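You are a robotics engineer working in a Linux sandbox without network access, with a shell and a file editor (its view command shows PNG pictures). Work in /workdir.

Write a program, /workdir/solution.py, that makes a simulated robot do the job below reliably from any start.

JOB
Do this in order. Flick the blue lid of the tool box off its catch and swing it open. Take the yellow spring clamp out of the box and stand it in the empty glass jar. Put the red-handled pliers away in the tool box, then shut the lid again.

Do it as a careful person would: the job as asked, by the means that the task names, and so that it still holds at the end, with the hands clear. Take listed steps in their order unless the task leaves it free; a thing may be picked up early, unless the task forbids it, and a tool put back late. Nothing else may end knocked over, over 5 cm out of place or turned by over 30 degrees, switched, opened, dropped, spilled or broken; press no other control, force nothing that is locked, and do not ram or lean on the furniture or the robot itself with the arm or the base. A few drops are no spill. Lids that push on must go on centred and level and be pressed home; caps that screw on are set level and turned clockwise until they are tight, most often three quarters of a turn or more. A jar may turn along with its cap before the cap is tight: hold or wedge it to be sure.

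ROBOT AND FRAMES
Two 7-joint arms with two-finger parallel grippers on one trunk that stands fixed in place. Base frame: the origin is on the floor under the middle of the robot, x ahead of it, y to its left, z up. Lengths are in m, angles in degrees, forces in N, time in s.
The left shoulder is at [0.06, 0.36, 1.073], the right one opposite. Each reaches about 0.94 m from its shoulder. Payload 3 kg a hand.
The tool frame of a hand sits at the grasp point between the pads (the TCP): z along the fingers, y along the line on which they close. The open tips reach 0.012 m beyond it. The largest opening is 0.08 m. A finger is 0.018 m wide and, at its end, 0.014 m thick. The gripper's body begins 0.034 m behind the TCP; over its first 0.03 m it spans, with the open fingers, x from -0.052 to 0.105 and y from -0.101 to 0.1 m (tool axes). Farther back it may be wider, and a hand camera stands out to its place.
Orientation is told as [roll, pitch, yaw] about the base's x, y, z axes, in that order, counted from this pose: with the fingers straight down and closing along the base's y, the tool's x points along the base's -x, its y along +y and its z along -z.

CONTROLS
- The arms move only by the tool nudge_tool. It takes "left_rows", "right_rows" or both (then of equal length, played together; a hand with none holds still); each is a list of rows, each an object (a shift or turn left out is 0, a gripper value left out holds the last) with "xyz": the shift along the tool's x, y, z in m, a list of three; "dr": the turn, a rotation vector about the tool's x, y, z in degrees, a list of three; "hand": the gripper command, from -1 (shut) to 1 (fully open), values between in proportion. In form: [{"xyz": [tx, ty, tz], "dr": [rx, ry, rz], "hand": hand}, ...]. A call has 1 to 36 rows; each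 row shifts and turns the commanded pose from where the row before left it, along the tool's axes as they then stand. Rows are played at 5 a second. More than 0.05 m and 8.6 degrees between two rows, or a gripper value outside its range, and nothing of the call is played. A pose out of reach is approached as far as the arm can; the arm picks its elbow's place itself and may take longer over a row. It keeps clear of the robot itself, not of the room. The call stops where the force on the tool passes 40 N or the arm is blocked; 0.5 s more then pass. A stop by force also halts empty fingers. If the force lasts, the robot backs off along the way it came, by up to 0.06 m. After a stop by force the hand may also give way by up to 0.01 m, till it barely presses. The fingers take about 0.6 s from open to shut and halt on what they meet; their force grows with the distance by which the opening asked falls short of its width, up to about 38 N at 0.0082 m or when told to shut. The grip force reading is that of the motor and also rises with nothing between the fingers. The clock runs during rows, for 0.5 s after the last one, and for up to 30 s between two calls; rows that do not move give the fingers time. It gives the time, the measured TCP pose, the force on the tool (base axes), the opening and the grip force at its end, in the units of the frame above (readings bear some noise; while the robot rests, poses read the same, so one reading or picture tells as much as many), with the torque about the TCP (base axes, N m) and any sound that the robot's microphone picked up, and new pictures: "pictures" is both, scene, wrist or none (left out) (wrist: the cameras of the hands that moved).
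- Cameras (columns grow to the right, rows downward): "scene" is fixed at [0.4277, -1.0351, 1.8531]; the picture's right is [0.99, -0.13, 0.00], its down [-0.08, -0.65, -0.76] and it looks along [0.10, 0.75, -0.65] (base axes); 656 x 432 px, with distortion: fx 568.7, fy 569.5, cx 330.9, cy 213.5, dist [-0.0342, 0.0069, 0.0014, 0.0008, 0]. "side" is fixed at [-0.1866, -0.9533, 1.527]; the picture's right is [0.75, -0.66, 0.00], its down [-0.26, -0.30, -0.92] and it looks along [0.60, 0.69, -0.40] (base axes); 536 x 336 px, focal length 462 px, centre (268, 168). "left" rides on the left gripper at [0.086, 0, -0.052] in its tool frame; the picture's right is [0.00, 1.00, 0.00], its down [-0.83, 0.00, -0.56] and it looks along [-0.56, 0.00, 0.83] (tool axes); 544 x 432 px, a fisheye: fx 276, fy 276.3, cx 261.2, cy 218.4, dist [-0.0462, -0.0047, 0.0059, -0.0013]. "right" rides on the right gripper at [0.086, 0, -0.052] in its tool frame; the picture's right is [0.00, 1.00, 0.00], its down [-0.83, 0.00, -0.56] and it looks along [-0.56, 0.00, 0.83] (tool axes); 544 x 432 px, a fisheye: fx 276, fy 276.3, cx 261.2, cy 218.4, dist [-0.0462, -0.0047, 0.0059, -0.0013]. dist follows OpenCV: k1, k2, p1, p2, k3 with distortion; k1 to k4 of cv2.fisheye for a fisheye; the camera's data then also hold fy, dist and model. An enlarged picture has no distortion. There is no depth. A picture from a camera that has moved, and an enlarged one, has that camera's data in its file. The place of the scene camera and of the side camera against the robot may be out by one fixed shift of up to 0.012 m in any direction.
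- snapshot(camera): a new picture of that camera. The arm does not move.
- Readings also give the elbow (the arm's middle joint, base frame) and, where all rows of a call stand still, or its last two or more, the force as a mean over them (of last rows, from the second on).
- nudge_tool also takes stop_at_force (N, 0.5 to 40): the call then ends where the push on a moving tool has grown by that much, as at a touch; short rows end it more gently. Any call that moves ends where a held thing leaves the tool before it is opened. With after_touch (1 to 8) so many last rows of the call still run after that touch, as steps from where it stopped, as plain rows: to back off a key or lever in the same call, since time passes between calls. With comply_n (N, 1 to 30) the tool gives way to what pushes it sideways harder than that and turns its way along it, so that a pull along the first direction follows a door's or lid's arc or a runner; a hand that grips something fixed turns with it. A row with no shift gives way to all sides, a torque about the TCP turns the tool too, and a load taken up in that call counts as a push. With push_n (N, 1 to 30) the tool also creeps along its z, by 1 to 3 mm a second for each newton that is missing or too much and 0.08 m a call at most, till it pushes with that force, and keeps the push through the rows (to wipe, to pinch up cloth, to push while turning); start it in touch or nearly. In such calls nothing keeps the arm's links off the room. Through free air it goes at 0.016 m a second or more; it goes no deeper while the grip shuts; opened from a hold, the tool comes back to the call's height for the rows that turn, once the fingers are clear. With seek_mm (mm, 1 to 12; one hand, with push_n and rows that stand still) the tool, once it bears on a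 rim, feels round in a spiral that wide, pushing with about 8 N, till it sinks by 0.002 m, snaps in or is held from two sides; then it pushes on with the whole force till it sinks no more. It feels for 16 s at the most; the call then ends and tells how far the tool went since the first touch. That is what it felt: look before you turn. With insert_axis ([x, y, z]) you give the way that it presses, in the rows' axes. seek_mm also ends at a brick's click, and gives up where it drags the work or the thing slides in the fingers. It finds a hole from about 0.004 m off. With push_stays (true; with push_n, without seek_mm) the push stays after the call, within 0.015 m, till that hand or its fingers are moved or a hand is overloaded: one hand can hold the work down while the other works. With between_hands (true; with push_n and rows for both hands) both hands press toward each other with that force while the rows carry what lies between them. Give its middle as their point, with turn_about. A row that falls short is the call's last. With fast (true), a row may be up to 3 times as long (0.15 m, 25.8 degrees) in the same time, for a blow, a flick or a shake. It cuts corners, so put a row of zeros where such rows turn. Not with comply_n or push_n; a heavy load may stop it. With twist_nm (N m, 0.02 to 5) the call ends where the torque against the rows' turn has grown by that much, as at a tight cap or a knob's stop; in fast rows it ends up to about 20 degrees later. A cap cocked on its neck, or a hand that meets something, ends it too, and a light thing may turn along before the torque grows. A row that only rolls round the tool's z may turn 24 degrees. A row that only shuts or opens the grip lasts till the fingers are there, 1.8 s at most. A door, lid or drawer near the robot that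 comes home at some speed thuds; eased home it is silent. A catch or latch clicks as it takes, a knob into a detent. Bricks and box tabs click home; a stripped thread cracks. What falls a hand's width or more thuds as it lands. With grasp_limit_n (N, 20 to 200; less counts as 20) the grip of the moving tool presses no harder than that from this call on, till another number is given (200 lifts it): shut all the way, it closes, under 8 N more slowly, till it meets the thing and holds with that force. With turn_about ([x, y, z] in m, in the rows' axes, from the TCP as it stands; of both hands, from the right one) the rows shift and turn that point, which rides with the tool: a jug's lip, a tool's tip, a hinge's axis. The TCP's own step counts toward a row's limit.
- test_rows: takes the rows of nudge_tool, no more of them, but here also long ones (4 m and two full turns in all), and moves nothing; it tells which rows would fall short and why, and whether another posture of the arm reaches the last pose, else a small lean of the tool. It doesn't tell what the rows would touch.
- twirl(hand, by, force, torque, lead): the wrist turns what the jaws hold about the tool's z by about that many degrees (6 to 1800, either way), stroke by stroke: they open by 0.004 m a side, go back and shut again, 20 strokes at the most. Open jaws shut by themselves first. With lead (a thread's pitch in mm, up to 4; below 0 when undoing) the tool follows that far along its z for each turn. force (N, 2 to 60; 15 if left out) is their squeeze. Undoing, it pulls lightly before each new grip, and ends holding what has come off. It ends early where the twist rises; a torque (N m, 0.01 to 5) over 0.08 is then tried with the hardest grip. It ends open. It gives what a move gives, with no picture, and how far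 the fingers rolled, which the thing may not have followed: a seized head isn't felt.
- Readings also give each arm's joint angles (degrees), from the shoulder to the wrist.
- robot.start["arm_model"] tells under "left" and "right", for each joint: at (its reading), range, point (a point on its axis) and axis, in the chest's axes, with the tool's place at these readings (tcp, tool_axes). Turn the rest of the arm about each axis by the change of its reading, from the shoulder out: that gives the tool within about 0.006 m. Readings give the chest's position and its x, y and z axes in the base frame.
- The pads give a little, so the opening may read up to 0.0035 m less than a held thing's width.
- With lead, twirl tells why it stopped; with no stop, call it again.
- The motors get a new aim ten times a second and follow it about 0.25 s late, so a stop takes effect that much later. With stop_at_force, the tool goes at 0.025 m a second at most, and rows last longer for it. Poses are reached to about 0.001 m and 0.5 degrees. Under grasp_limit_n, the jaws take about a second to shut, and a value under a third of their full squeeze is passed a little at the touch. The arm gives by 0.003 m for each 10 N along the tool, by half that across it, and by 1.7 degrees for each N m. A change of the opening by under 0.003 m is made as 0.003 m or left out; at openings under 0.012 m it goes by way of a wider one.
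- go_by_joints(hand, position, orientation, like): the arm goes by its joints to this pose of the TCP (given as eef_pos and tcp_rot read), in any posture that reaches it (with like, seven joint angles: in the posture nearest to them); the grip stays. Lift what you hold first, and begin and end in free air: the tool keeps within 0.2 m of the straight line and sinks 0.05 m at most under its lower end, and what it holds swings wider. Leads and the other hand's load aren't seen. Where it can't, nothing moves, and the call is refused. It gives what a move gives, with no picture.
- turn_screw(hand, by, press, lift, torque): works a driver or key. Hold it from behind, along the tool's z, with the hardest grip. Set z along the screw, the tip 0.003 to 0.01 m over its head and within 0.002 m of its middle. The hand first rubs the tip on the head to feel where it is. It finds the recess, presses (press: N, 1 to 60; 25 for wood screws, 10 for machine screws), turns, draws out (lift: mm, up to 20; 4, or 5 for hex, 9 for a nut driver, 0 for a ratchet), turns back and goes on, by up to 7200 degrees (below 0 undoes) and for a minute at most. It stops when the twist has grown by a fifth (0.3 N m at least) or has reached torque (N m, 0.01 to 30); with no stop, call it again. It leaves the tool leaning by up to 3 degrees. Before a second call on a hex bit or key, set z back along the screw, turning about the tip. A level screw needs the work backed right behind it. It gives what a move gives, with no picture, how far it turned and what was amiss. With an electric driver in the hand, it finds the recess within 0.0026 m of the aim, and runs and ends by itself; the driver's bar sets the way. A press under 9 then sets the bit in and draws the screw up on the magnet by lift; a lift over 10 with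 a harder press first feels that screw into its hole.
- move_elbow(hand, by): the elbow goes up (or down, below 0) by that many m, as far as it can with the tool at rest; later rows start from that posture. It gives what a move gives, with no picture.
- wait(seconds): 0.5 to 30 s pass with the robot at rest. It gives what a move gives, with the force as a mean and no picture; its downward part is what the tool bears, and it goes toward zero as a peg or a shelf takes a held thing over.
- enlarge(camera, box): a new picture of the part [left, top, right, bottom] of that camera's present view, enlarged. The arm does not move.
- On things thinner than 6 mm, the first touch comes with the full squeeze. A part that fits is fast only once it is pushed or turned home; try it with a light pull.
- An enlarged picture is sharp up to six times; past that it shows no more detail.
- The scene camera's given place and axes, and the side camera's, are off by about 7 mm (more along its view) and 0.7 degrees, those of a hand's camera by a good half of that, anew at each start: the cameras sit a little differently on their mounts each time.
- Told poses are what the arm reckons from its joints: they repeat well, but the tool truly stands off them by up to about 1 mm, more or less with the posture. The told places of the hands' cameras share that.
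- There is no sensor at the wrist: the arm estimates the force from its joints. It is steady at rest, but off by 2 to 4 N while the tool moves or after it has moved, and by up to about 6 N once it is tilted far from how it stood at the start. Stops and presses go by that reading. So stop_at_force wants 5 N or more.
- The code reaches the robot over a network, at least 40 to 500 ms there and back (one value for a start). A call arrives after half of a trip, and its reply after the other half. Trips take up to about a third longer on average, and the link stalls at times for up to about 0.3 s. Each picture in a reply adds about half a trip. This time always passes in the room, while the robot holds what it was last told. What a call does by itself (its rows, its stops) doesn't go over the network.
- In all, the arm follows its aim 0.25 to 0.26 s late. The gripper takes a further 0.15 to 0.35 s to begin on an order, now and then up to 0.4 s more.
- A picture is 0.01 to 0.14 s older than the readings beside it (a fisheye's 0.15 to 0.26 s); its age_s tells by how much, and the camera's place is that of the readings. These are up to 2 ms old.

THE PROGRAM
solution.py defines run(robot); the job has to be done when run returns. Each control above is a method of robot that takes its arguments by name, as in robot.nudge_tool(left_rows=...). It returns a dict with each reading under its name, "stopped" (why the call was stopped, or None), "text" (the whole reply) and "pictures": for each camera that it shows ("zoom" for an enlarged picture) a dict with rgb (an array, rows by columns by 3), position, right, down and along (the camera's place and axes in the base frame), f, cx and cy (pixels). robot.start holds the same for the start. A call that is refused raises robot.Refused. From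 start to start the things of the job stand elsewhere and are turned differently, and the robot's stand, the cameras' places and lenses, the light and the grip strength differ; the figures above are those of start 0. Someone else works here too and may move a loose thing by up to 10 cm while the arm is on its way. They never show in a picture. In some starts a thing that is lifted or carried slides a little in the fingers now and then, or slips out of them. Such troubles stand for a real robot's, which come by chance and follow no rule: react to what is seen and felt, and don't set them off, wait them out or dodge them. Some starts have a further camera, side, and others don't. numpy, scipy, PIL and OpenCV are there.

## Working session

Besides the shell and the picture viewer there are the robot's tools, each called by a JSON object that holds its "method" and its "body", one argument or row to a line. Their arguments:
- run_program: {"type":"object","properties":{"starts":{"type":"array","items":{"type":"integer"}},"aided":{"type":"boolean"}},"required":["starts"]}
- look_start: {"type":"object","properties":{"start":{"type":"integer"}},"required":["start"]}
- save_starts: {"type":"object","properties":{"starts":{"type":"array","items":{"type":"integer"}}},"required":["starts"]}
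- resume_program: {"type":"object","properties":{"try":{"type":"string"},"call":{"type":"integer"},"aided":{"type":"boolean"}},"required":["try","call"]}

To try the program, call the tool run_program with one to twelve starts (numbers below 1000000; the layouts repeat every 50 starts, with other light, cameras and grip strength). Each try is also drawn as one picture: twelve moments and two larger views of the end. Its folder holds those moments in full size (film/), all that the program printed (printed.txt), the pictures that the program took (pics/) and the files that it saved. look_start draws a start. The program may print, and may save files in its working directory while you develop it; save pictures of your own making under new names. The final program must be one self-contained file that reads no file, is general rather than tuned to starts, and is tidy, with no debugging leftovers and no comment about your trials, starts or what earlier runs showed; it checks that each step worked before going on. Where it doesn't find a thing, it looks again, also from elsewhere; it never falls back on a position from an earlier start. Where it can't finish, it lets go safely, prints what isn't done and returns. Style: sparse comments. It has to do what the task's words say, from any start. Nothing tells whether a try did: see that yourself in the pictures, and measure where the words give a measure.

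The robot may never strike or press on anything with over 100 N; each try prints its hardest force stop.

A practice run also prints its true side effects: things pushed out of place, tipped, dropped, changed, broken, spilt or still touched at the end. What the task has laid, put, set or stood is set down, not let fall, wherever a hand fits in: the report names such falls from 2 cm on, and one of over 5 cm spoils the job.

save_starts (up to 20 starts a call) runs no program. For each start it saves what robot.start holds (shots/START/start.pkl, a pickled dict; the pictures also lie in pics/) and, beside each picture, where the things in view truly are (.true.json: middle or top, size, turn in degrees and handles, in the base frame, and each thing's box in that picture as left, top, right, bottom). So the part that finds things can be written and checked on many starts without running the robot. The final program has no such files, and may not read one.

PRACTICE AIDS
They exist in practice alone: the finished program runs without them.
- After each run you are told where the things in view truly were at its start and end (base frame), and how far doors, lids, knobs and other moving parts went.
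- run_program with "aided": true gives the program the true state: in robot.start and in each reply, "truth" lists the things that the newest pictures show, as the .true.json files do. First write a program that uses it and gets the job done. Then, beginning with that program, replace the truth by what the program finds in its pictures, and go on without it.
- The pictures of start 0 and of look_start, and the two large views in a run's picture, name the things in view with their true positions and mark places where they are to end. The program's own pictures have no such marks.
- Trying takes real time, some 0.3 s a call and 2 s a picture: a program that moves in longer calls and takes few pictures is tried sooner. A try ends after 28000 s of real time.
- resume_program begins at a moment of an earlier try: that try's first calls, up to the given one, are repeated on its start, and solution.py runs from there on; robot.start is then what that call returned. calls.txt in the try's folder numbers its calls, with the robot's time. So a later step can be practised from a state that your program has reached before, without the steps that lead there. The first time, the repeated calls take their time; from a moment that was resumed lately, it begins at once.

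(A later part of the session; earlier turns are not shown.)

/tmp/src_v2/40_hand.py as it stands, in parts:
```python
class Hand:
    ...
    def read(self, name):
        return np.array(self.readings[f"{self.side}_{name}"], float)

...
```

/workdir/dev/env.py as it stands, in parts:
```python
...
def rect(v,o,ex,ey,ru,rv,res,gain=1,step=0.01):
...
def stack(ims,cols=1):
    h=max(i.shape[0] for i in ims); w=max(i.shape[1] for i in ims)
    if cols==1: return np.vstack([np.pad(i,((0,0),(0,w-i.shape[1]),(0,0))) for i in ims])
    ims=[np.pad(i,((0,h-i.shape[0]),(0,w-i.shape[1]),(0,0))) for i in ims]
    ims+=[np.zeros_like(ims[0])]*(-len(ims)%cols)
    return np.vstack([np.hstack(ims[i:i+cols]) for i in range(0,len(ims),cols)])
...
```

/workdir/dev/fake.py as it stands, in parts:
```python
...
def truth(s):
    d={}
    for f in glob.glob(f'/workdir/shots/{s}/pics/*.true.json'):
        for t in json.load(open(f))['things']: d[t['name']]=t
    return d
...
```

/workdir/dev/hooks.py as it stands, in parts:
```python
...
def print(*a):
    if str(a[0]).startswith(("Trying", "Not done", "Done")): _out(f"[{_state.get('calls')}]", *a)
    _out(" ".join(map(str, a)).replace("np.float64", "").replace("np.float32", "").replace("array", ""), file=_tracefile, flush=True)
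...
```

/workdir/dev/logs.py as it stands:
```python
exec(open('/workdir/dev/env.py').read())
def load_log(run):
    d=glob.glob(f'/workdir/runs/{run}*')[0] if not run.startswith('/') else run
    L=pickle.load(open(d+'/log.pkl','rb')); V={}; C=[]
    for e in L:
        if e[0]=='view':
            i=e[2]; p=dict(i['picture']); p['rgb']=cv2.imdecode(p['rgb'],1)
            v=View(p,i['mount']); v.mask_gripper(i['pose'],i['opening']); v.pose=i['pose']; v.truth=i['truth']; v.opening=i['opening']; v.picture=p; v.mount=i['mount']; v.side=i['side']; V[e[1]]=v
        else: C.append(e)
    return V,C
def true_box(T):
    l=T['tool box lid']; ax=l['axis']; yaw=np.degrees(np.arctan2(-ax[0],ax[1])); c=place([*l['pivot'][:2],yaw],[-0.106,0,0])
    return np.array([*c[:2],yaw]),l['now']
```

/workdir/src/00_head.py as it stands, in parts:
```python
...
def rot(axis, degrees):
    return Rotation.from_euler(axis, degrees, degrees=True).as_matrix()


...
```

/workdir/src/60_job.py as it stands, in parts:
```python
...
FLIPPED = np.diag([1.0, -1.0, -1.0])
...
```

View /tmp/a.png

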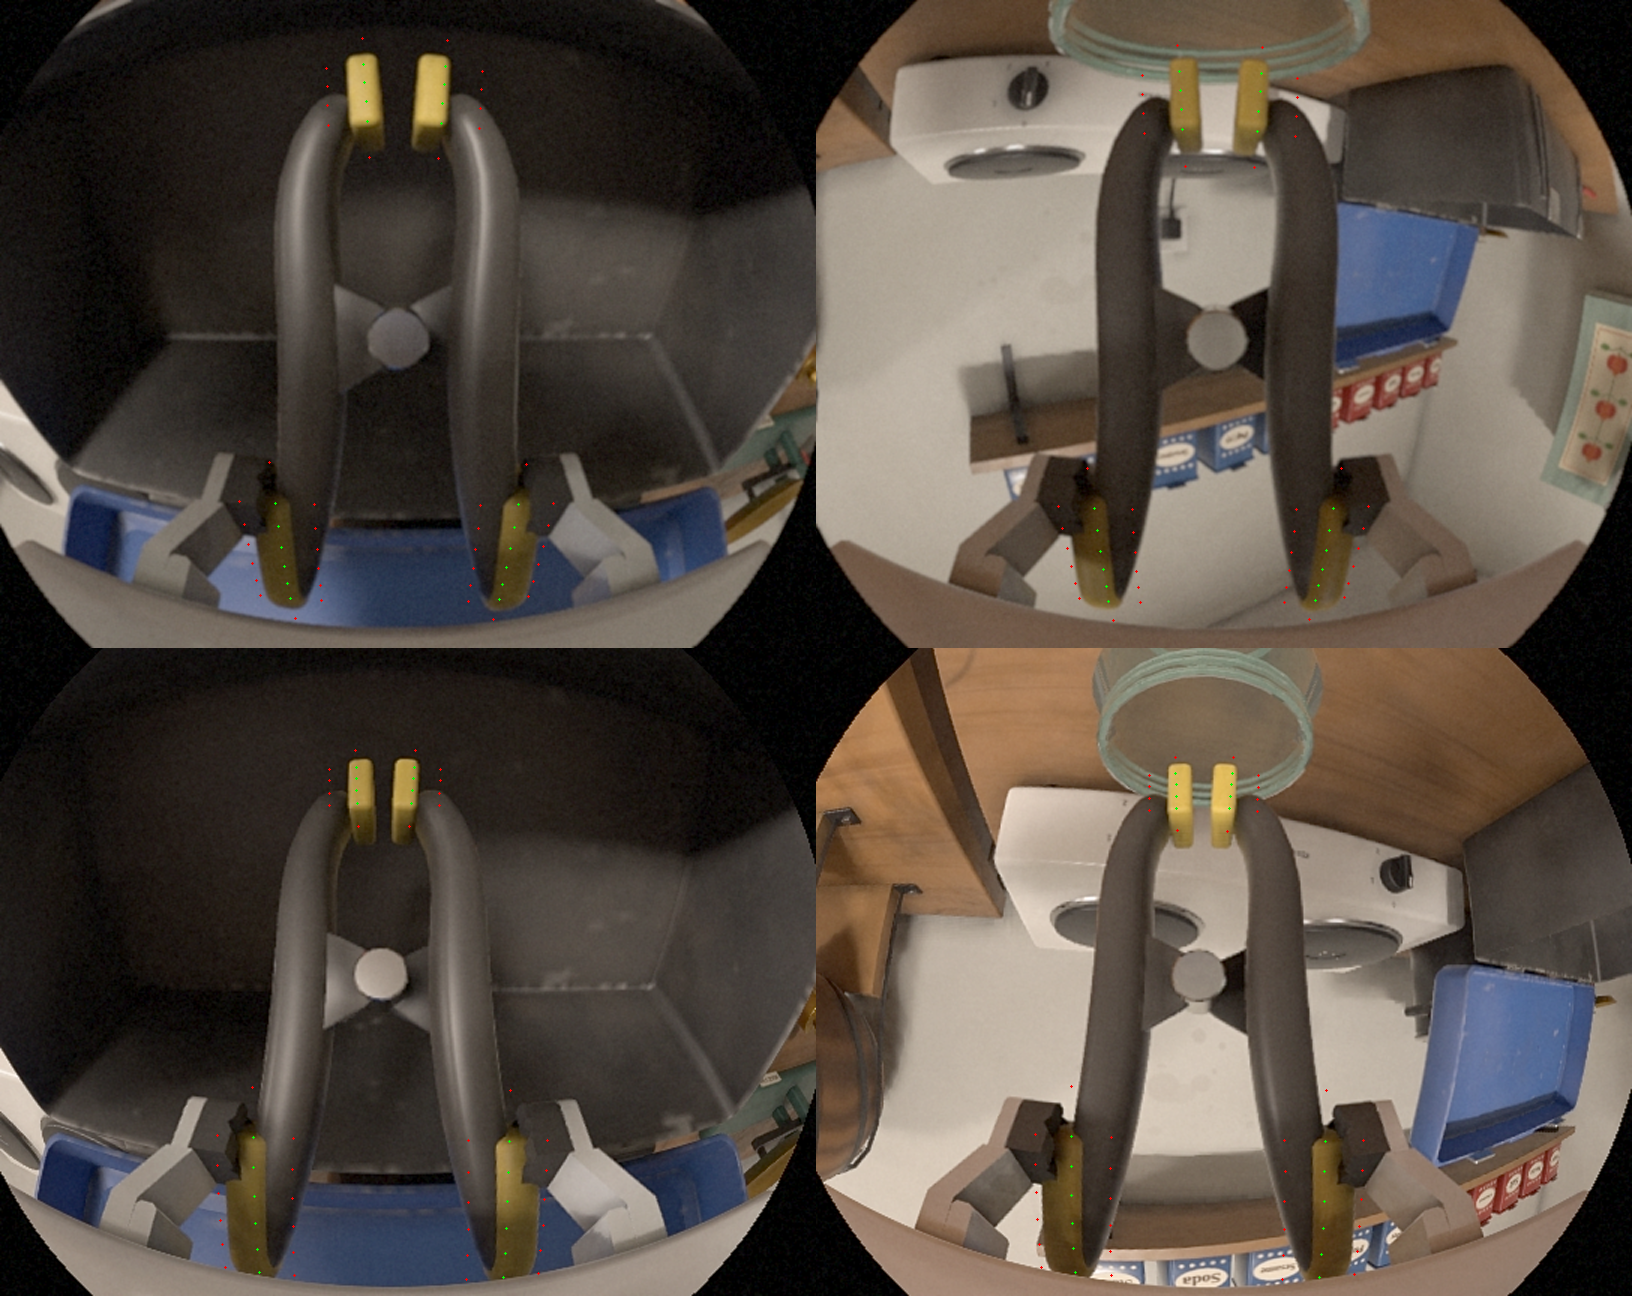

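```bash
cd /workdir && cat > dev/clampdata.py <<'E'
exec(open('/workdir/dev/logs.py').read())
def held_data(runs):
    out=[]
    for run in runs:
        V,C=load_log(run)
        for e in C:
            if e[0]!='find_held' or e[2][0]!='clamp': continue
            v=V[e[1]]; t=v.truth.get('spring clamp')
            if not t or e[3][1]<0.3: continue
            p,A=v.pose
            # the clamp's y is the hand's -y; its pitch about it from the true tilt
            best=min(np.arange(-30,90,0.1),key=lambda a:abs(np.degrees(np.arccos(np.clip((A@rot('y',-a)@FLIPPED)[2,2],-1,1)))-t['tilt'])+0.002*abs(a-25))
            S=rot('y',-best)@FLIPPED
            c=A.T@(np.array(t['centre'])-p); o=c-S@[0.0303,0,0]; o[1]=0
            out.append(dict(run=run,tag=e[1],view=v,seat=(o,S),pitch=best,guess=e[2][2],found=e[3][0]))
    return out
E
python - <<'E'
exec(open('dev/clampdata.py').read())
D=held_data('030_start22 030_start45 030_start43 030_start3 030_start1 030_start2 028_start45 028_start43 028_start3'.split())
for d in D: print(d['run'],d['tag'],(d['seat'][0]*1000).round(1),round(d['pitch'],1),d['view'].opening)
ims=[]
for k in (9,13):
    d=D[k]; v=d['view']; p,A=v.pose; o=p+A@d['seat'][0]; X=A@d['seat'][1]
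    print('camera in clamp frame',X.T@(v.position-o))
    for z in (0.009,0,-0.009):
        ims.append(rect(v,o+z*X[:,2],X[:,0],X[:,1],(-0.075,0.125),(0.055,-0.055),0.00027,gain=1.5))
cv2.imwrite('/tmp/a.png',stack([ims[i] for i in (0,3,1,4,2,5)],2))
E
```

```text
030_start22 10 [-0.7  0.  10.5] 27.9 0.0665
030_start22 11 [-0.9  0.  11.1] 28.0 0.0665
030_start22 12 [-0.8  0.  11.3] 27.6 0.0665
030_start22 13 [-0.7  0.  11.8] 28.3 0.0665
030_start45 10 [-4.3  0.  12.3] 46.1 0.0688
030_start45 11 [-5.7  0.  12. ] 47.0 0.0688
030_start45 12 [-5.3  0.  13.1] 46.7 0.0688
030_start45 13 [-5.8  0.  13.1] 46.5 0.0688
030_start43 11 [0.5 0.  7.7] 20.0 0.0688
030_start43 12 [0.6 0.  7.5] 21.0 0.0688
030_start43 13 [0.9 0.  8.1] 21.1 0.0688
030_start43 14 [1.3 0.  8.2] 21.2 0.0688
030_start3 10 [ 6.   0.  21.5] 33.8 0.0684
030_start3 11 [ 6.8  0.  20.8] 34.8 0.0684
030_start3 12 [ 6.7  0.  21.6] 34.6 0.0684
030_start3 13 [ 6.5  0.  22.2] 34.5 0.0684
030_start1 10 [1.2 0.  7.9] 16.2 0.067
030_start1 11 [1.3 0.  8.3] 18.1 0.067
030_start1 12 [1.1 0.  8. ] 18.4 0.067
030_start1 13 [0.5 0.  7.7] 17.8 0.067
030_start2 10 [-2.4  0.  11.6] 39.2 0.0684
030_start2 11 [-3.1  0.  12.2] 39.9 0.0684
030_start2 12 [-2.1  0.  11.8] 39.2 0.0684
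030_start2 13 [-1.6  0.  12.4] 39.3 0.0684
028_start45 10 [-0.8  0.  10.3] 29.9 0.0688
028_start45 11 [-2.4  0.  10.6] 31.2 0.0688
028_start45 12 [-1.4  0.  11.2] 31.1 0.0688
028_start45 13 [-1.6  0.  11.5] 31.3 0.0688
028_start43 11 [-0.3  0.   8.3] 17.0 0.0685
028_start43 12 [0.6 0.  7. ] 17.9 0.0685
028_start43 13 [-0.4  0.   6.9] 18.0 0.0685
028_start43 14 [-0.2  0.   7.5] 18.1 0.0685
028_start3 10 [-2.3  0.   7. ] 21.1 0.0677
028_start3 11 [-2.2  0.   6.6] 23.8 0.0677
028_start3 12 [-2.7  0.   7.5] 23.2 0.0677
028_start3 13 [-2.6  0.   7.2] 23.8 0.0677
camera in clamp frame [ 0.061  -0.0004  0.0859]
camera in clamp frame [0.0246 0.0029 0.1025]
```

View /tmp/a.png

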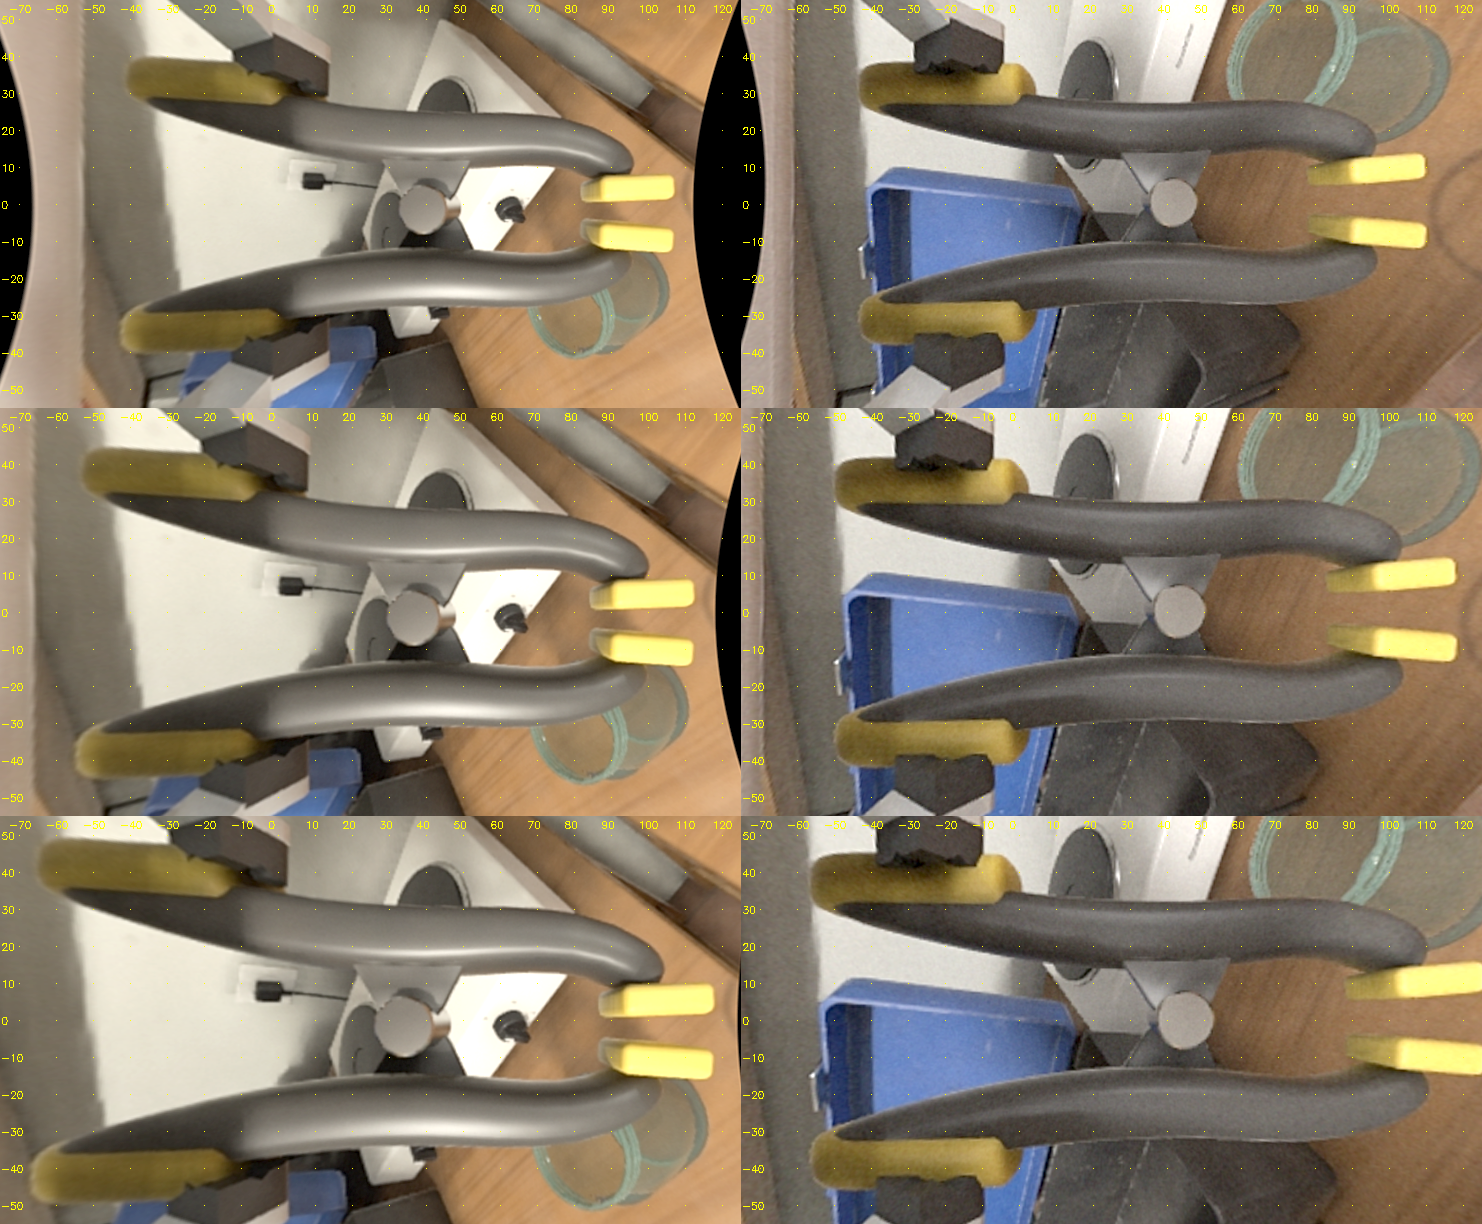

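```bash
cd /workdir && wc -l src/*.py && cat src/00_head.py src/10_view.py
```

```text
  103 src/00_head.py
  161 src/10_view.py
  212 src/20_find.py
   89 src/30_arm.py
  133 src/40_hand.py
  166 src/50_plan.py
  568 src/60_job.py
 1432 total
"""Open the tool box, stand its spring clamp in the jar, put the pliers in the box and shut it."""
import itertools
import warnings
from contextlib import contextmanager, suppress
from dataclasses import dataclass

import cv2
import numpy as np
from scipy.spatial.distance import cdist
from scipy.spatial.transform import Rotation

warnings.filterwarnings("ignore", message="Gimbal lock")

HANDS = ("right", "left")
UP = np.array([0.0, 0.0, 1.0])
FINGERS_DOWN = np.diag([-1.0, 1.0, -1.0])
FULL_OPENING = 0.08
TABLE_Z = 0.82


class Trouble(Exception):
    """A step that could not be done."""


class OutOfReach(Trouble):
    """No arm can go the way asked."""


# ---------------------------------------------------------------- geometry

def rot(axis, degrees):
    return Rotation.from_euler(axis, degrees, degrees=True).as_matrix()


def rotvec(degrees):
    return Rotation.from_rotvec(degrees, degrees=True).as_matrix()


def turn_between(a, b):
    return Rotation.from_matrix(a.T @ b).as_rotvec(degrees=True)


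def unit(v):
    return v / np.maximum(np.linalg.norm(v, axis=-1, keepdims=True), 1e-12)


def wrap(degrees):
    return (degrees + 180.0) % 360.0 - 180.0


def place(where, points):
    """Points of a thing that stands at where = (x, y, yaw), in the base frame; takes many wheres too."""
    where, points = np.asarray(where, float), np.asarray(points, float)
    x, y, yaw = (where[..., k].reshape(where.shape[:-1] + (1,) * (points.ndim - 1)) for k in range(3))
    cos, sin = np.cos(np.radians(yaw)), np.sin(np.radians(yaw))
    ahead, left, up = np.moveaxis(points, -1, 0)
    return np.stack(np.broadcast_arrays(x + cos * ahead - sin * left, y + sin * ahead + cos * left, up), -1)


def local(where, points):
    return (np.asarray(points, float) - [where[0], where[1], 0.0]) @ rot("z", where[2])


def pose_at(where, point, axes):
    return place(where, point), rot("z", where[2]) @ axes


def shifted(pose, by):
    return pose[0] + by, pose[1]


def backed(pose, distance):
    return shifted(pose, -distance * pose[1][:, 2])


def apart(a, b):
    """How far two poses are from each other, with a degree counted as 2 mm."""
    return np.linalg.norm(a[0] - b[0]) + 0.002 * np.linalg.norm(turn_between(a[1], b[1]))


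def fill_in(poses, step, turn):
    """The way through the poses in small steps, less the first pose."""
    way = []
    for (start, before), (end, after) in itertools.pairwise(poses):
        swing = turn_between(before, after)
        count = int(max(np.linalg.norm(end - start) / step, np.linalg.norm(swing) / turn)) + 1
        way += [(start + (end - start) * k / count, before @ rotvec(swing * k / count)) for k in range(1, count + 1)]
    return way


def lattice(*axes):
    return np.stack(np.meshgrid(*axes, indexing="ij"), -1).reshape(-1, len(axes))


def at_height(spots, z):
    return np.pad(spots, ((0, 0), (0, 1)), constant_values=z)


def span(half, step):
    count = int(round(half / step))
    return np.arange(-count, count + 1) * step


# ---------------------------------------------------------------- pictures

class View:
    """A picture with its lens; mount corrects the camera's told place (shift, turn in its axes)."""

    def __init__(self, picture, mount=np.zeros(6)):
        self.rgb = np.asarray(picture["rgb"])
        u, _, v = np.linalg.svd(np.array([picture[k] for k in ("right", "down", "along")], float))
        self.position = np.array(picture["position"], float) + mount[:3] @ (u @ v)
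        self.axes = rotvec(mount[3:]).T @ (u @ v)
        self.focal = np.array([picture["f"], picture.get("fy", picture["f"])], float)
        self.centre = np.array([picture["cx"], picture["cy"]], float)
        self.dist = np.array(picture.get("dist", np.zeros(5)), float)
        self.fisheye = picture.get("model") == "fisheye"
        self.log = np.log(cv2.GaussianBlur(self.rgb.astype(np.float32), (0, 0), 0.8) + 8)
        self.open = np.zeros(self.rgb.shape[:2], np.float32)
        self.open[3:-3, 3:-3] = 1
        if self.fisheye:
            rows, columns = np.indices(self.open.shape)
            self.open *= np.hypot(columns - self.centre[0], rows - self.centre[1]) < 0.96 * self.focal[0]

    def mask_gripper(self, pose, opening):
        def outline(points):
            return self.project(pose[0] + np.array(points) @ pose[1].T).round().astype(np.int32)

        for side in (-1, 1):
            tip = lattice([-0.01, 0.01], side * (opening / 2 + np.array([-0.002, 0.016])), [0.013, -0.005])
            root = lattice([-0.011, 0.011], side * (opening / 2 + np.array([0.005, 0.029])), [-0.02, -0.034])
            cv2.fillConvexPoly(self.open, cv2.convexHull(outline(np.vstack([tip, root]))), 0)
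        body = outline(lattice([0.022], span(0.1, 0.01), [-0.034]))
        cv2.fillPoly(self.open, [np.vstack([body, [[body[-1, 0], 2000], [body[0, 0], 2000]]]).astype(np.int32)], 0)

    def pixels(self, rays):
        k = self.dist
        if self.fisheye:
            side = np.hypot(rays[..., 0], rays[..., 1]) + 1e-12
            angle = np.arctan2(side, rays[..., 2])
            a2 = angle * angle
            scale = angle * (1 + a2 * (k[0] + a2 * (k[1] + a2 * (k[2] + a2 * k[3])))) / side
            return rays[..., :2] * scale[..., None] * self.focal + self.centre
        flat = rays[..., :2] / np.maximum(rays[..., 2:], 1e-3)
        r2 = np.minimum((flat * flat).sum(-1, keepdims=True), 2.0)
        return flat * (1 + r2 * (k[0] + r2 * k[1])) * self.focal + self.centre

    def project(self, points):
        return self.pixels((np.asarray(points, float) - self.position) @ self.axes.T)

    def shows(self, uv):
        return sample(self.open, uv) > 0.5

    def contrast(self, red, green, blue):
        return self.log @ np.array([red, green, blue], np.float32)


def sample(image, uv):
    flat = np.ascontiguousarray(uv, np.float32).reshape(-1, 2)
    padded = np.pad(flat, ((0, -len(flat) % 256), (0, 0))).reshape(-1, 256, 2)
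    values = cv2.remap(image, padded, None, cv2.INTER_LINEAR)
    return values.ravel()[:len(flat)].reshape(uv.shape[:-1])


def best_fit(score, trials, steps, rounds=4):
    """The best of the trials, refined on ever finer lattices, and its score."""
    for k in range(rounds + 1):
        values = np.concatenate([score(part) for part in np.array_split(trials, len(trials) // 4000 + 1)])
        best = trials[values.argmax()]
        trials = best + lattice(*[span(2, 1) * step / 2 ** (k + 1) for step in steps])
    return best, values.max()


def edge(start, end, high_side, count):
    """Points along an edge, each with a neighbour along it and one on its high side."""
    start, end = np.array(start, float), np.array(end, float)
    points = start + np.outer((np.arange(count) + 0.5) / count, end - start)
    return np.stack([points, points + 0.001 * unit(end - start), points + 0.001 * np.array(high_side)], 1)


def both_sides(*edges):
    edges = np.concatenate(edges)
    return np.concatenate([edges, edges * [1, -1, 1]])


def edge_normals(uv):
    along = unit(uv[..., 1, :] - uv[..., 0, :])
    normal = np.stack([-along[..., 1], along[..., 0]], -1)
    return normal * np.sign(((uv[..., 2, :] - uv[..., 0, :]) * normal).sum(-1, keepdims=True))


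def edge_steps(image, uv, reach):
    normal = edge_normals(uv)
    return sample(image, uv[..., 0, :] + reach * normal) - sample(image, uv[..., 0, :] - reach * normal)


def fit_edges(image, pixels_of, guess, sigma, reaches, least, usable=None, either=False, ridge=False):
    """Adjusts the parameters till the edges lie on steps (or ridges) of the image.

    Returns them with the share of the usable edge points that agree."""
    x, sigma = np.array(guess, float), np.array(sigma, float)
    agree = 0.0
    for reach in reaches:
        uv = pixels_of(x)
        at, normal = uv[:, 0], edge_normals(uv)
        ok = np.ones(len(at), bool) if usable is None else usable(at)
        if ok.sum() < 10:
            return x, 0.0
        offsets = span(reach + 2.5, 0.5)
        profile = sample(image, at[:, None] + offsets[:, None] * normal[:, None])
        if ridge:
            answer = profile[:, 5:-5] - (profile[:, :-10] + profile[:, 10:]) / 2
        else:
            answer = profile[:, 8:-2] - profile[:, 2:-8]
        answer = np.where(np.reshape(either, (-1, 1)), np.abs(answer), answer)
        offsets = offsets[5:-5]
        best = (answer * np.exp(-0.5 * (offsets / reach) ** 2))[:, 1:-1].argmax(1) + 1
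        before, peak, after = (answer[np.arange(len(at)), best + d] for d in (-1, 0, 1))
        miss = offsets[best] + np.clip(0.25 * (after - before) / np.maximum(2 * peak - before - after, 1e-6), -1, 1)
        trust = ok * np.clip(peak / least - 0.5, 0, 1)
        slope = np.stack([((pixels_of(x + 0.01 * d)[:, 0] - at) * normal).sum(-1) * 100 for d in np.diag(sigma)], 1)
        step = np.zeros(len(x))
        for scale in (reach, reach / 2, max(reach / 4, 0.7), max(reach / 4, 0.7)):
            weight = trust / (1 + ((miss - slope @ step) / scale) ** 2) ** 2 / 2
            step = np.linalg.solve(slope.T * weight @ slope + np.eye(len(x)),
                                   slope.T @ (weight * miss) - (x - guess) / sigma)
        x += step * sigma
        agree = ((np.abs(miss - slope @ step) < 1.5) & (trust > 0.3)).sum() / ok.sum()
    return x, agree


# ---------------------------------------------------------------- hand cameras

CAMERA_PLACE = np.array([0.0864, 0.0, -0.0517])
CAMERA_AXES = np.array([[0.0, 1.0, 0.0], [-0.827, 0.0, -0.5622], [-0.5622, 0.0, 0.827]])


def finger_edges(opening):
    """Edges of the fingers in the tool frame, and which of them may be lighter on either side."""
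    y = opening / 2
    pad = both_sides(edge([0.0088, y + 0.0092, -0.004], [0.0088, y + 0.0092, 0.0098], [0, 1, 0], 14),
                     edge([0.0075, y + 0.008, -0.0046], [-0.008, y + 0.008, -0.0046], [0, 1, 0], 12))
    rim = both_sides(edge([0.0088, y + 0.0144, -0.004], [0.0088, y + 0.0144, 0.0098], [0, 1, 0], 6),
                     edge([0.0088, y + 0.001, 0.0108], [0.0088, y + 0.0135, 0.0108], [0, 0, 1], 8),
                     edge([-0.0088, y + 0.001, -0.0046], [-0.0088, y + 0.007, -0.0046], [0, 0, 1], 4),
                     edge([0.0088, y + 0.0166, -0.0062], [0.0088, y + 0.0258, -0.0195], [0, 1, 0], 6))
    return np.concatenate([pad, rim]), np.arange(len(pad) + len(rim)) >= len(pad)


def find_mount(picture, opening):
    """How a hand camera sits off its told place, from where it sees its own fingers."""
    view = View(picture)
    grey = view.contrast(1 / 3, 1 / 3, 1 / 3)
    edges, either = finger_edges(opening)
    rays = (edges - CAMERA_PLACE) @ CAMERA_AXES.T
    shifts = lattice(span(0.0091, 0.0007), span(0.0091, 0.0007), span(0.013, 0.001))
    steps = edge_steps(grey, view.pixels(rays[::2] - shifts[:, None, None]), 2.0)
    score = np.clip(np.where(either[::2], np.abs(steps), steps), -0.3, 0.3).mean(1)
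    guess = np.append(shifts[score.argmax()], 0.0)
    x, agree = fit_edges(grey, lambda x: view.pixels((rays - x[:3]) @ rot("z", x[3])), guess,
                         [0.003, 0.003, 0.003, 0.4], (4, 3, 2, 2), 0.08, either=either)
    return np.array([*x[:3], 0.0, 0.0, x[3]]), agree
```

```bash
cd /workdir && cat src/20_find.py
```

```text
# ---------------------------------------------------------------- the box
# Its frame: x from the catch to the hinge, origin on the floor under its middle.

HINGE = np.array([0.106, 0.0, 0.944])
TAB = np.array([-0.2125, 0.0, 0.006])
BOX_FLOOR, BOX_RIM, WIDE_OPEN = 0.824, 0.943, 105.0
BLUE, GREEN = (-1, 0, 1), (-1, 1, 0)

PLATE_EDGES = both_sides(edge([-0.215, 0.0915, 0.004], [-0.215, 0.0915, 0.019], [0, -1, 0], 6),
                         edge([-0.215, 0.1305, 0.004], [-0.215, 0.1305, 0.019], [0, 1, 0], 6),
                         edge([-0.215, 0.097, 0.024], [-0.215, 0.127, 0.024], [0, 0, 1], 8))
PLATE_FEET = both_sides(edge([-0.215, 0.097, -0.0115], [-0.215, 0.127, -0.0115], [0, 0, 1], 8))
SEAM_EDGES = both_sides(edge([-0.21, 0.04, 0.001], [-0.21, 0.086, 0.001], [0, 0, 1], 8))
SKIRT_EDGES = both_sides(edge([-0.19, 0.197, 0], [-0.02, 0.197, 0], [0, -1, 0], 8))
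BACK_EDGES = both_sides(edge([-0.001, 0.0, 0], [-0.001, 0.18, 0], [-1, 0, 0], 10))
RIM_EDGES = both_sides(edge([-0.085, 0.196, BOX_RIM], [0.085, 0.196, BOX_RIM], [0, -1, 0], 12),
                       edge([-0.1037, 0.0, BOX_RIM], [-0.1037, 0.08, BOX_RIM], [1, 0, 0], 8),
                       edge([-0.1037, 0.15, BOX_RIM], [-0.1037, 0.18, BOX_RIM], [1, 0, 0], 4))
NO_EDGES = np.zeros((0, 3, 3))
FROM_FRONT = (NO_EDGES, np.concatenate([PLATE_EDGES, SEAM_EDGES]))
FROM_ABOVE = (RIM_EDGES, np.concatenate([SKIRT_EDGES, BACK_EDGES]))
OVER_OPEN_LID = (NO_EDGES, np.concatenate([PLATE_EDGES, PLATE_FEET, SKIRT_EDGES]))


def on_lid(points, angle):
    return HINGE + np.asarray(points) @ rot("y", angle).T


def find_shut_box(views):
    """Roughly where the box stands, from the blue of its lid."""
    inner = lattice(span(0.088, 0.022), span(0.18, 0.03), [0.975])
    inner = inner[(np.abs(inner[:, :2]) > [0.08, 0.17]).any(1)]
    outer = inner * [0.116 / 0.088, 0.21 / 0.18, 1]
    masks = [cv2.GaussianBlur(np.clip(view.contrast(*BLUE) * 3, 0, 1), (0, 0), 1.5) for view in views]

    def score(trials):
        total = 0
        for view, mask in zip(views, masks):
            uv_in, uv_out = view.project(place(trials, inner)), view.project(place(trials, outer))
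            total = total + ((sample(mask, uv_in) - sample(mask, uv_out)) * view.shows(uv_in)).mean(1)
        return total / len(views)

    trials = lattice(0.55 + span(0.35, 0.025), span(0.8, 0.025), span(90, 15))
    trials = trials[np.abs(np.degrees(np.arctan2(trials[:, 1], trials[:, 0])) - trials[:, 2]) < 45]
    return best_fit(score, trials, [0.025, 0.025, 15])


def fit_box(view, where, angle, edges, reach):
    """The box's place and its lid's angle, and how well the picture agrees."""
    image = view.contrast(*BLUE)
    smooth = cv2.GaussianBlur(image, (0, 0), 2)

    def points(lid_angle):
        return np.concatenate([edges[0], on_lid(edges[1], lid_angle)])

    def score(trials):
        uv = view.project(place(trials, points(angle)))
        return (np.clip(edge_steps(smooth, uv, 4.0), -0.4, 0.4) * view.shows(uv[..., 0, :])).mean(1)

    step = 0.004 if reach < 0.05 else 0.006
    trials = where + lattice(span(reach, step), span(reach, step), span(4 + 80 * reach, 2))
    rough, _ = best_fit(score, trials, [step, step, 2], 1)
    x, agree = fit_edges(image, lambda x: view.project(place(x[:3], points(x[3]))), [*rough, angle],
                         [0.01, 0.01, 3, 0.4 if len(edges[0]) else 3], (12, 8, 5, 3, 3), 0.15, view.shows)
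    return x[:3], x[3], agree


# ---------------------------------------------------------------- the jar

JAR_RIM, JAR_FLOOR = 0.932, 0.828


def ring(radius, z, count):
    turn = np.linspace(0, 2 * np.pi, count, endpoint=False)
    return np.stack([radius * np.cos(turn), radius * np.sin(turn), np.full(count, z)], -1)


def find_jar(view, trials, step):
    """The best of these places for the jar, from the green rings at its neck and foot."""
    green = view.contrast(*GREEN)
    size = 0.003 * view.focal[0] / np.linalg.norm([*trials.mean(0), JAR_RIM] - view.position)
    ridges = np.clip(cv2.GaussianBlur(green, (0, 0), max(0.4 * size, 0.5)) - cv2.GaussianBlur(green, (0, 0), 2 * size), -0.15, 0.15)
    rings = np.vstack([ring(0.032, 0.931, 36), ring(0.0335, 0.922, 24), ring(0.039, 0.824, 24)])

    def score(trials):
        uv = view.project(rings + np.pad(trials, ((0, 0), (0, 1)))[:, None])
        shown = view.shows(uv)
        return (sample(ridges, uv) * shown).sum(1) / np.maximum(shown.sum(1), 30)

    return best_fit(score, trials, [step, step], 3)


# ---------------------------------------------------------------- the pliers and the clamp
# Their frames: x toward the jaws, origin where the fingers take them.

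def red(view):
    return (np.minimum(view.contrast(1, -2, 1), view.contrast(1, -1, 0)) - 0.14) / 0.18


def yellow(view):
    return (view.contrast(-1, 2, -1) - 0.25) / 0.3


@dataclass(eq=False)
class Tool:
    """How a tool looks (points on its coloured parts and plain ones beside them, for one half) and is held."""
    name: str
    colour: object
    coloured: np.ndarray
    plain: np.ndarray
    pivot: float
    splays: tuple
    squeezed: float
    thickness: float
    closing: tuple
    width: float
    balls: list

    def marks(self, splay=0.0):
        """The coloured and the plain points of both halves, with each handle swung out by that angle."""
        pivot = np.array([self.pivot, 0, 0])
        halves = ((points - pivot) @ rot("z", splay) + pivot for points in (self.coloured, self.plain))
        return [np.vstack([half, half * [1, -1, 1]]) for half in halves]


def stripe(path, count, aside=(0.0,)):
    x = np.linspace(path[0][0], path[-1][0], count)
    y = np.interp(x, *np.transpose(path))
    return np.vstack([np.stack([x, y + shift, 0 * x], -1) for shift in aside])


HANDLE = [(-0.086, 0.02), (-0.035, 0.019), (0.009, 0.013)]
SLEEVE, PAD = [(-0.04, 0.04), (0.002, 0.035)], [(0.091, 0.004), (0.105, 0.004)]
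PLIERS = Tool("pliers", red, stripe(HANDLE, 12),
              np.vstack([stripe(HANDLE, 12, (-0.0115, 0.0115)), [[-0.093, 0.02, 0.008], [0.017, 0.012, 0.005]] * 3]),
              pivot=0.043, splays=(0, 3, 6, 9, 12, 15, 18), squeezed=0.6, thickness=0.016, closing=(0.0,), width=0.046,
              balls=[[0.076, 0, 0, 0.008], [0.04, 0, 0, 0.012], [-0.084, 0.02, 0, 0.008], [-0.084, -0.02, 0, 0.008]])
CLAMP = Tool("clamp", yellow, np.vstack([stripe(SLEEVE, 6), stripe(PAD, 4)]),
             np.vstack([stripe(SLEEVE, 6, (-0.0105, 0.0105)), stripe(PAD, 4, (0.008,)),
                        [[0.112, 0.004, 0], [0.083, 0.004, 0], [0.015, 0.034, 0], [-0.052, 0.041, 0]] * 2]),
             pivot=0.042, splays=(0,), squeezed=4.3, thickness=0.023, closing=(0.076, 0.0725, 0.069), width=0.068,
             balls=[[0.098, 0, 0, 0.012], [0.07, 0.016, 0, 0.012], [0.07, -0.016, 0, 0.012]])
CLAMP_TIP = np.array([0.108, 0.0, 0.0])
STANDING = np.array([[0.0, 0.0, -1.0], [0.0, -1.0, 0.0], [-1.0, 0.0, 0.0]])


def colour_mask(view, colour, distance):
    blur = max(0.0012 * view.focal[0] / distance, 0.6)
    return cv2.GaussianBlur(np.clip(colour(view), 0, 1), (0, 0), blur)


def mark_score(view, mask, coloured, plain):
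    """How well the points match the mask, with the worse half of the tool counting more."""
    on, off = (sample(mask, view.project(points)).reshape(len(points), 2, -1).mean(-1) for points in (coloured, plain))
    return ((on - off).mean(1) + (on - off).min(1)) / 2


def find_lying(view, tool, floor, spots):
    """Where the tool lies flat on this floor over one of the spots, and how well it matches."""
    z = floor + 0.6 * tool.thickness
    mask = colour_mask(view, tool.colour, view.position[2] - z)
    uv = view.project(at_height(spots, z))
    hits = spots[(sample(mask, uv) > 0.4) & view.shows(uv)]
    hits = at_height(hits[::len(hits) // 200 + 1], 0.0)
    yaws = np.arange(0, 360, 8.0)
    found = None, 0.0
    for splay in tool.splays if len(hits) else ():
        coloured, plain = (points + z * UP for points in tool.marks(splay))
        offsets = place(np.outer(yaws, UP), coloured[1:len(coloured) // 2:4])
        offsets[..., 2] = -yaws[:, None]
        fit = best_fit(lambda trials: mark_score(view, mask, place(trials, coloured), place(trials, plain)),
                       (hits[:, None, None] - offsets).reshape(-1, 3), [0.006, 0.006, 6])
        found = max(found, fit, key=lambda option: option[1])
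        if found[1] > 0.85:
            break
    return found


def find_held(view, tool, pose, guess):
    """How the tool sits in the hand (its origin and axes in the tool frame), and how well it matches."""
    mask = colour_mask(view, tool.colour, 0.11)
    coloured, plain = tool.marks(-tool.squeezed)

    def seats(trials):
        axes = guess[1] @ Rotation.from_euler("YZ", trials[:, :2], degrees=True).as_matrix()
        return guess[0] + trials[:, 2:3] * axes[..., 0] + trials[:, 3:] * axes[..., 2], axes

    def score(trials):
        origin, axes = seats(trials)
        origin, axes = pose[0] + origin @ pose[1].T, np.swapaxes(pose[1] @ axes, 1, 2)
        match = mark_score(view, mask, origin[:, None] + coloured @ axes, origin[:, None] + plain @ axes)
        return match - 0.01 * ((trials / [12, 20, 0.008, 0.003]) ** 2).sum(1)

    best, match = best_fit(score, lattice(span(100, 4), span(9, 3), span(0.028, 0.004), span(0.004, 0.004)),
                           [4, 3, 0.004, 0.004])
    return tuple(part[0] for part in seats(best[None])), match


def standing_match(view, jar):
    """How well the picture shows the clamp standing jaws down in the jar."""
    mask = colour_mask(view, yellow, np.linalg.norm([*jar, JAR_RIM] - view.position))
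    coloured, plain = ((points - CLAMP_TIP) @ STANDING.T for points in CLAMP.marks(-2.0))

    def score(trials):
        turn = np.swapaxes(Rotation.from_euler("ZY", trials[:, :2], degrees=True).as_matrix(), 1, 2)
        neck = np.array([*jar, JAR_RIM])
        drop = np.outer(trials[:, 2] - JAR_RIM, UP)[:, None]
        return mark_score(view, mask, neck + (coloured + drop) @ turn, neck + (plain + drop) @ turn)

    return best_fit(score, lattice(span(90, 10), span(16, 4), 0.84 + span(0.016, 0.004)), [10, 4, 0.004], 2)[1]
```

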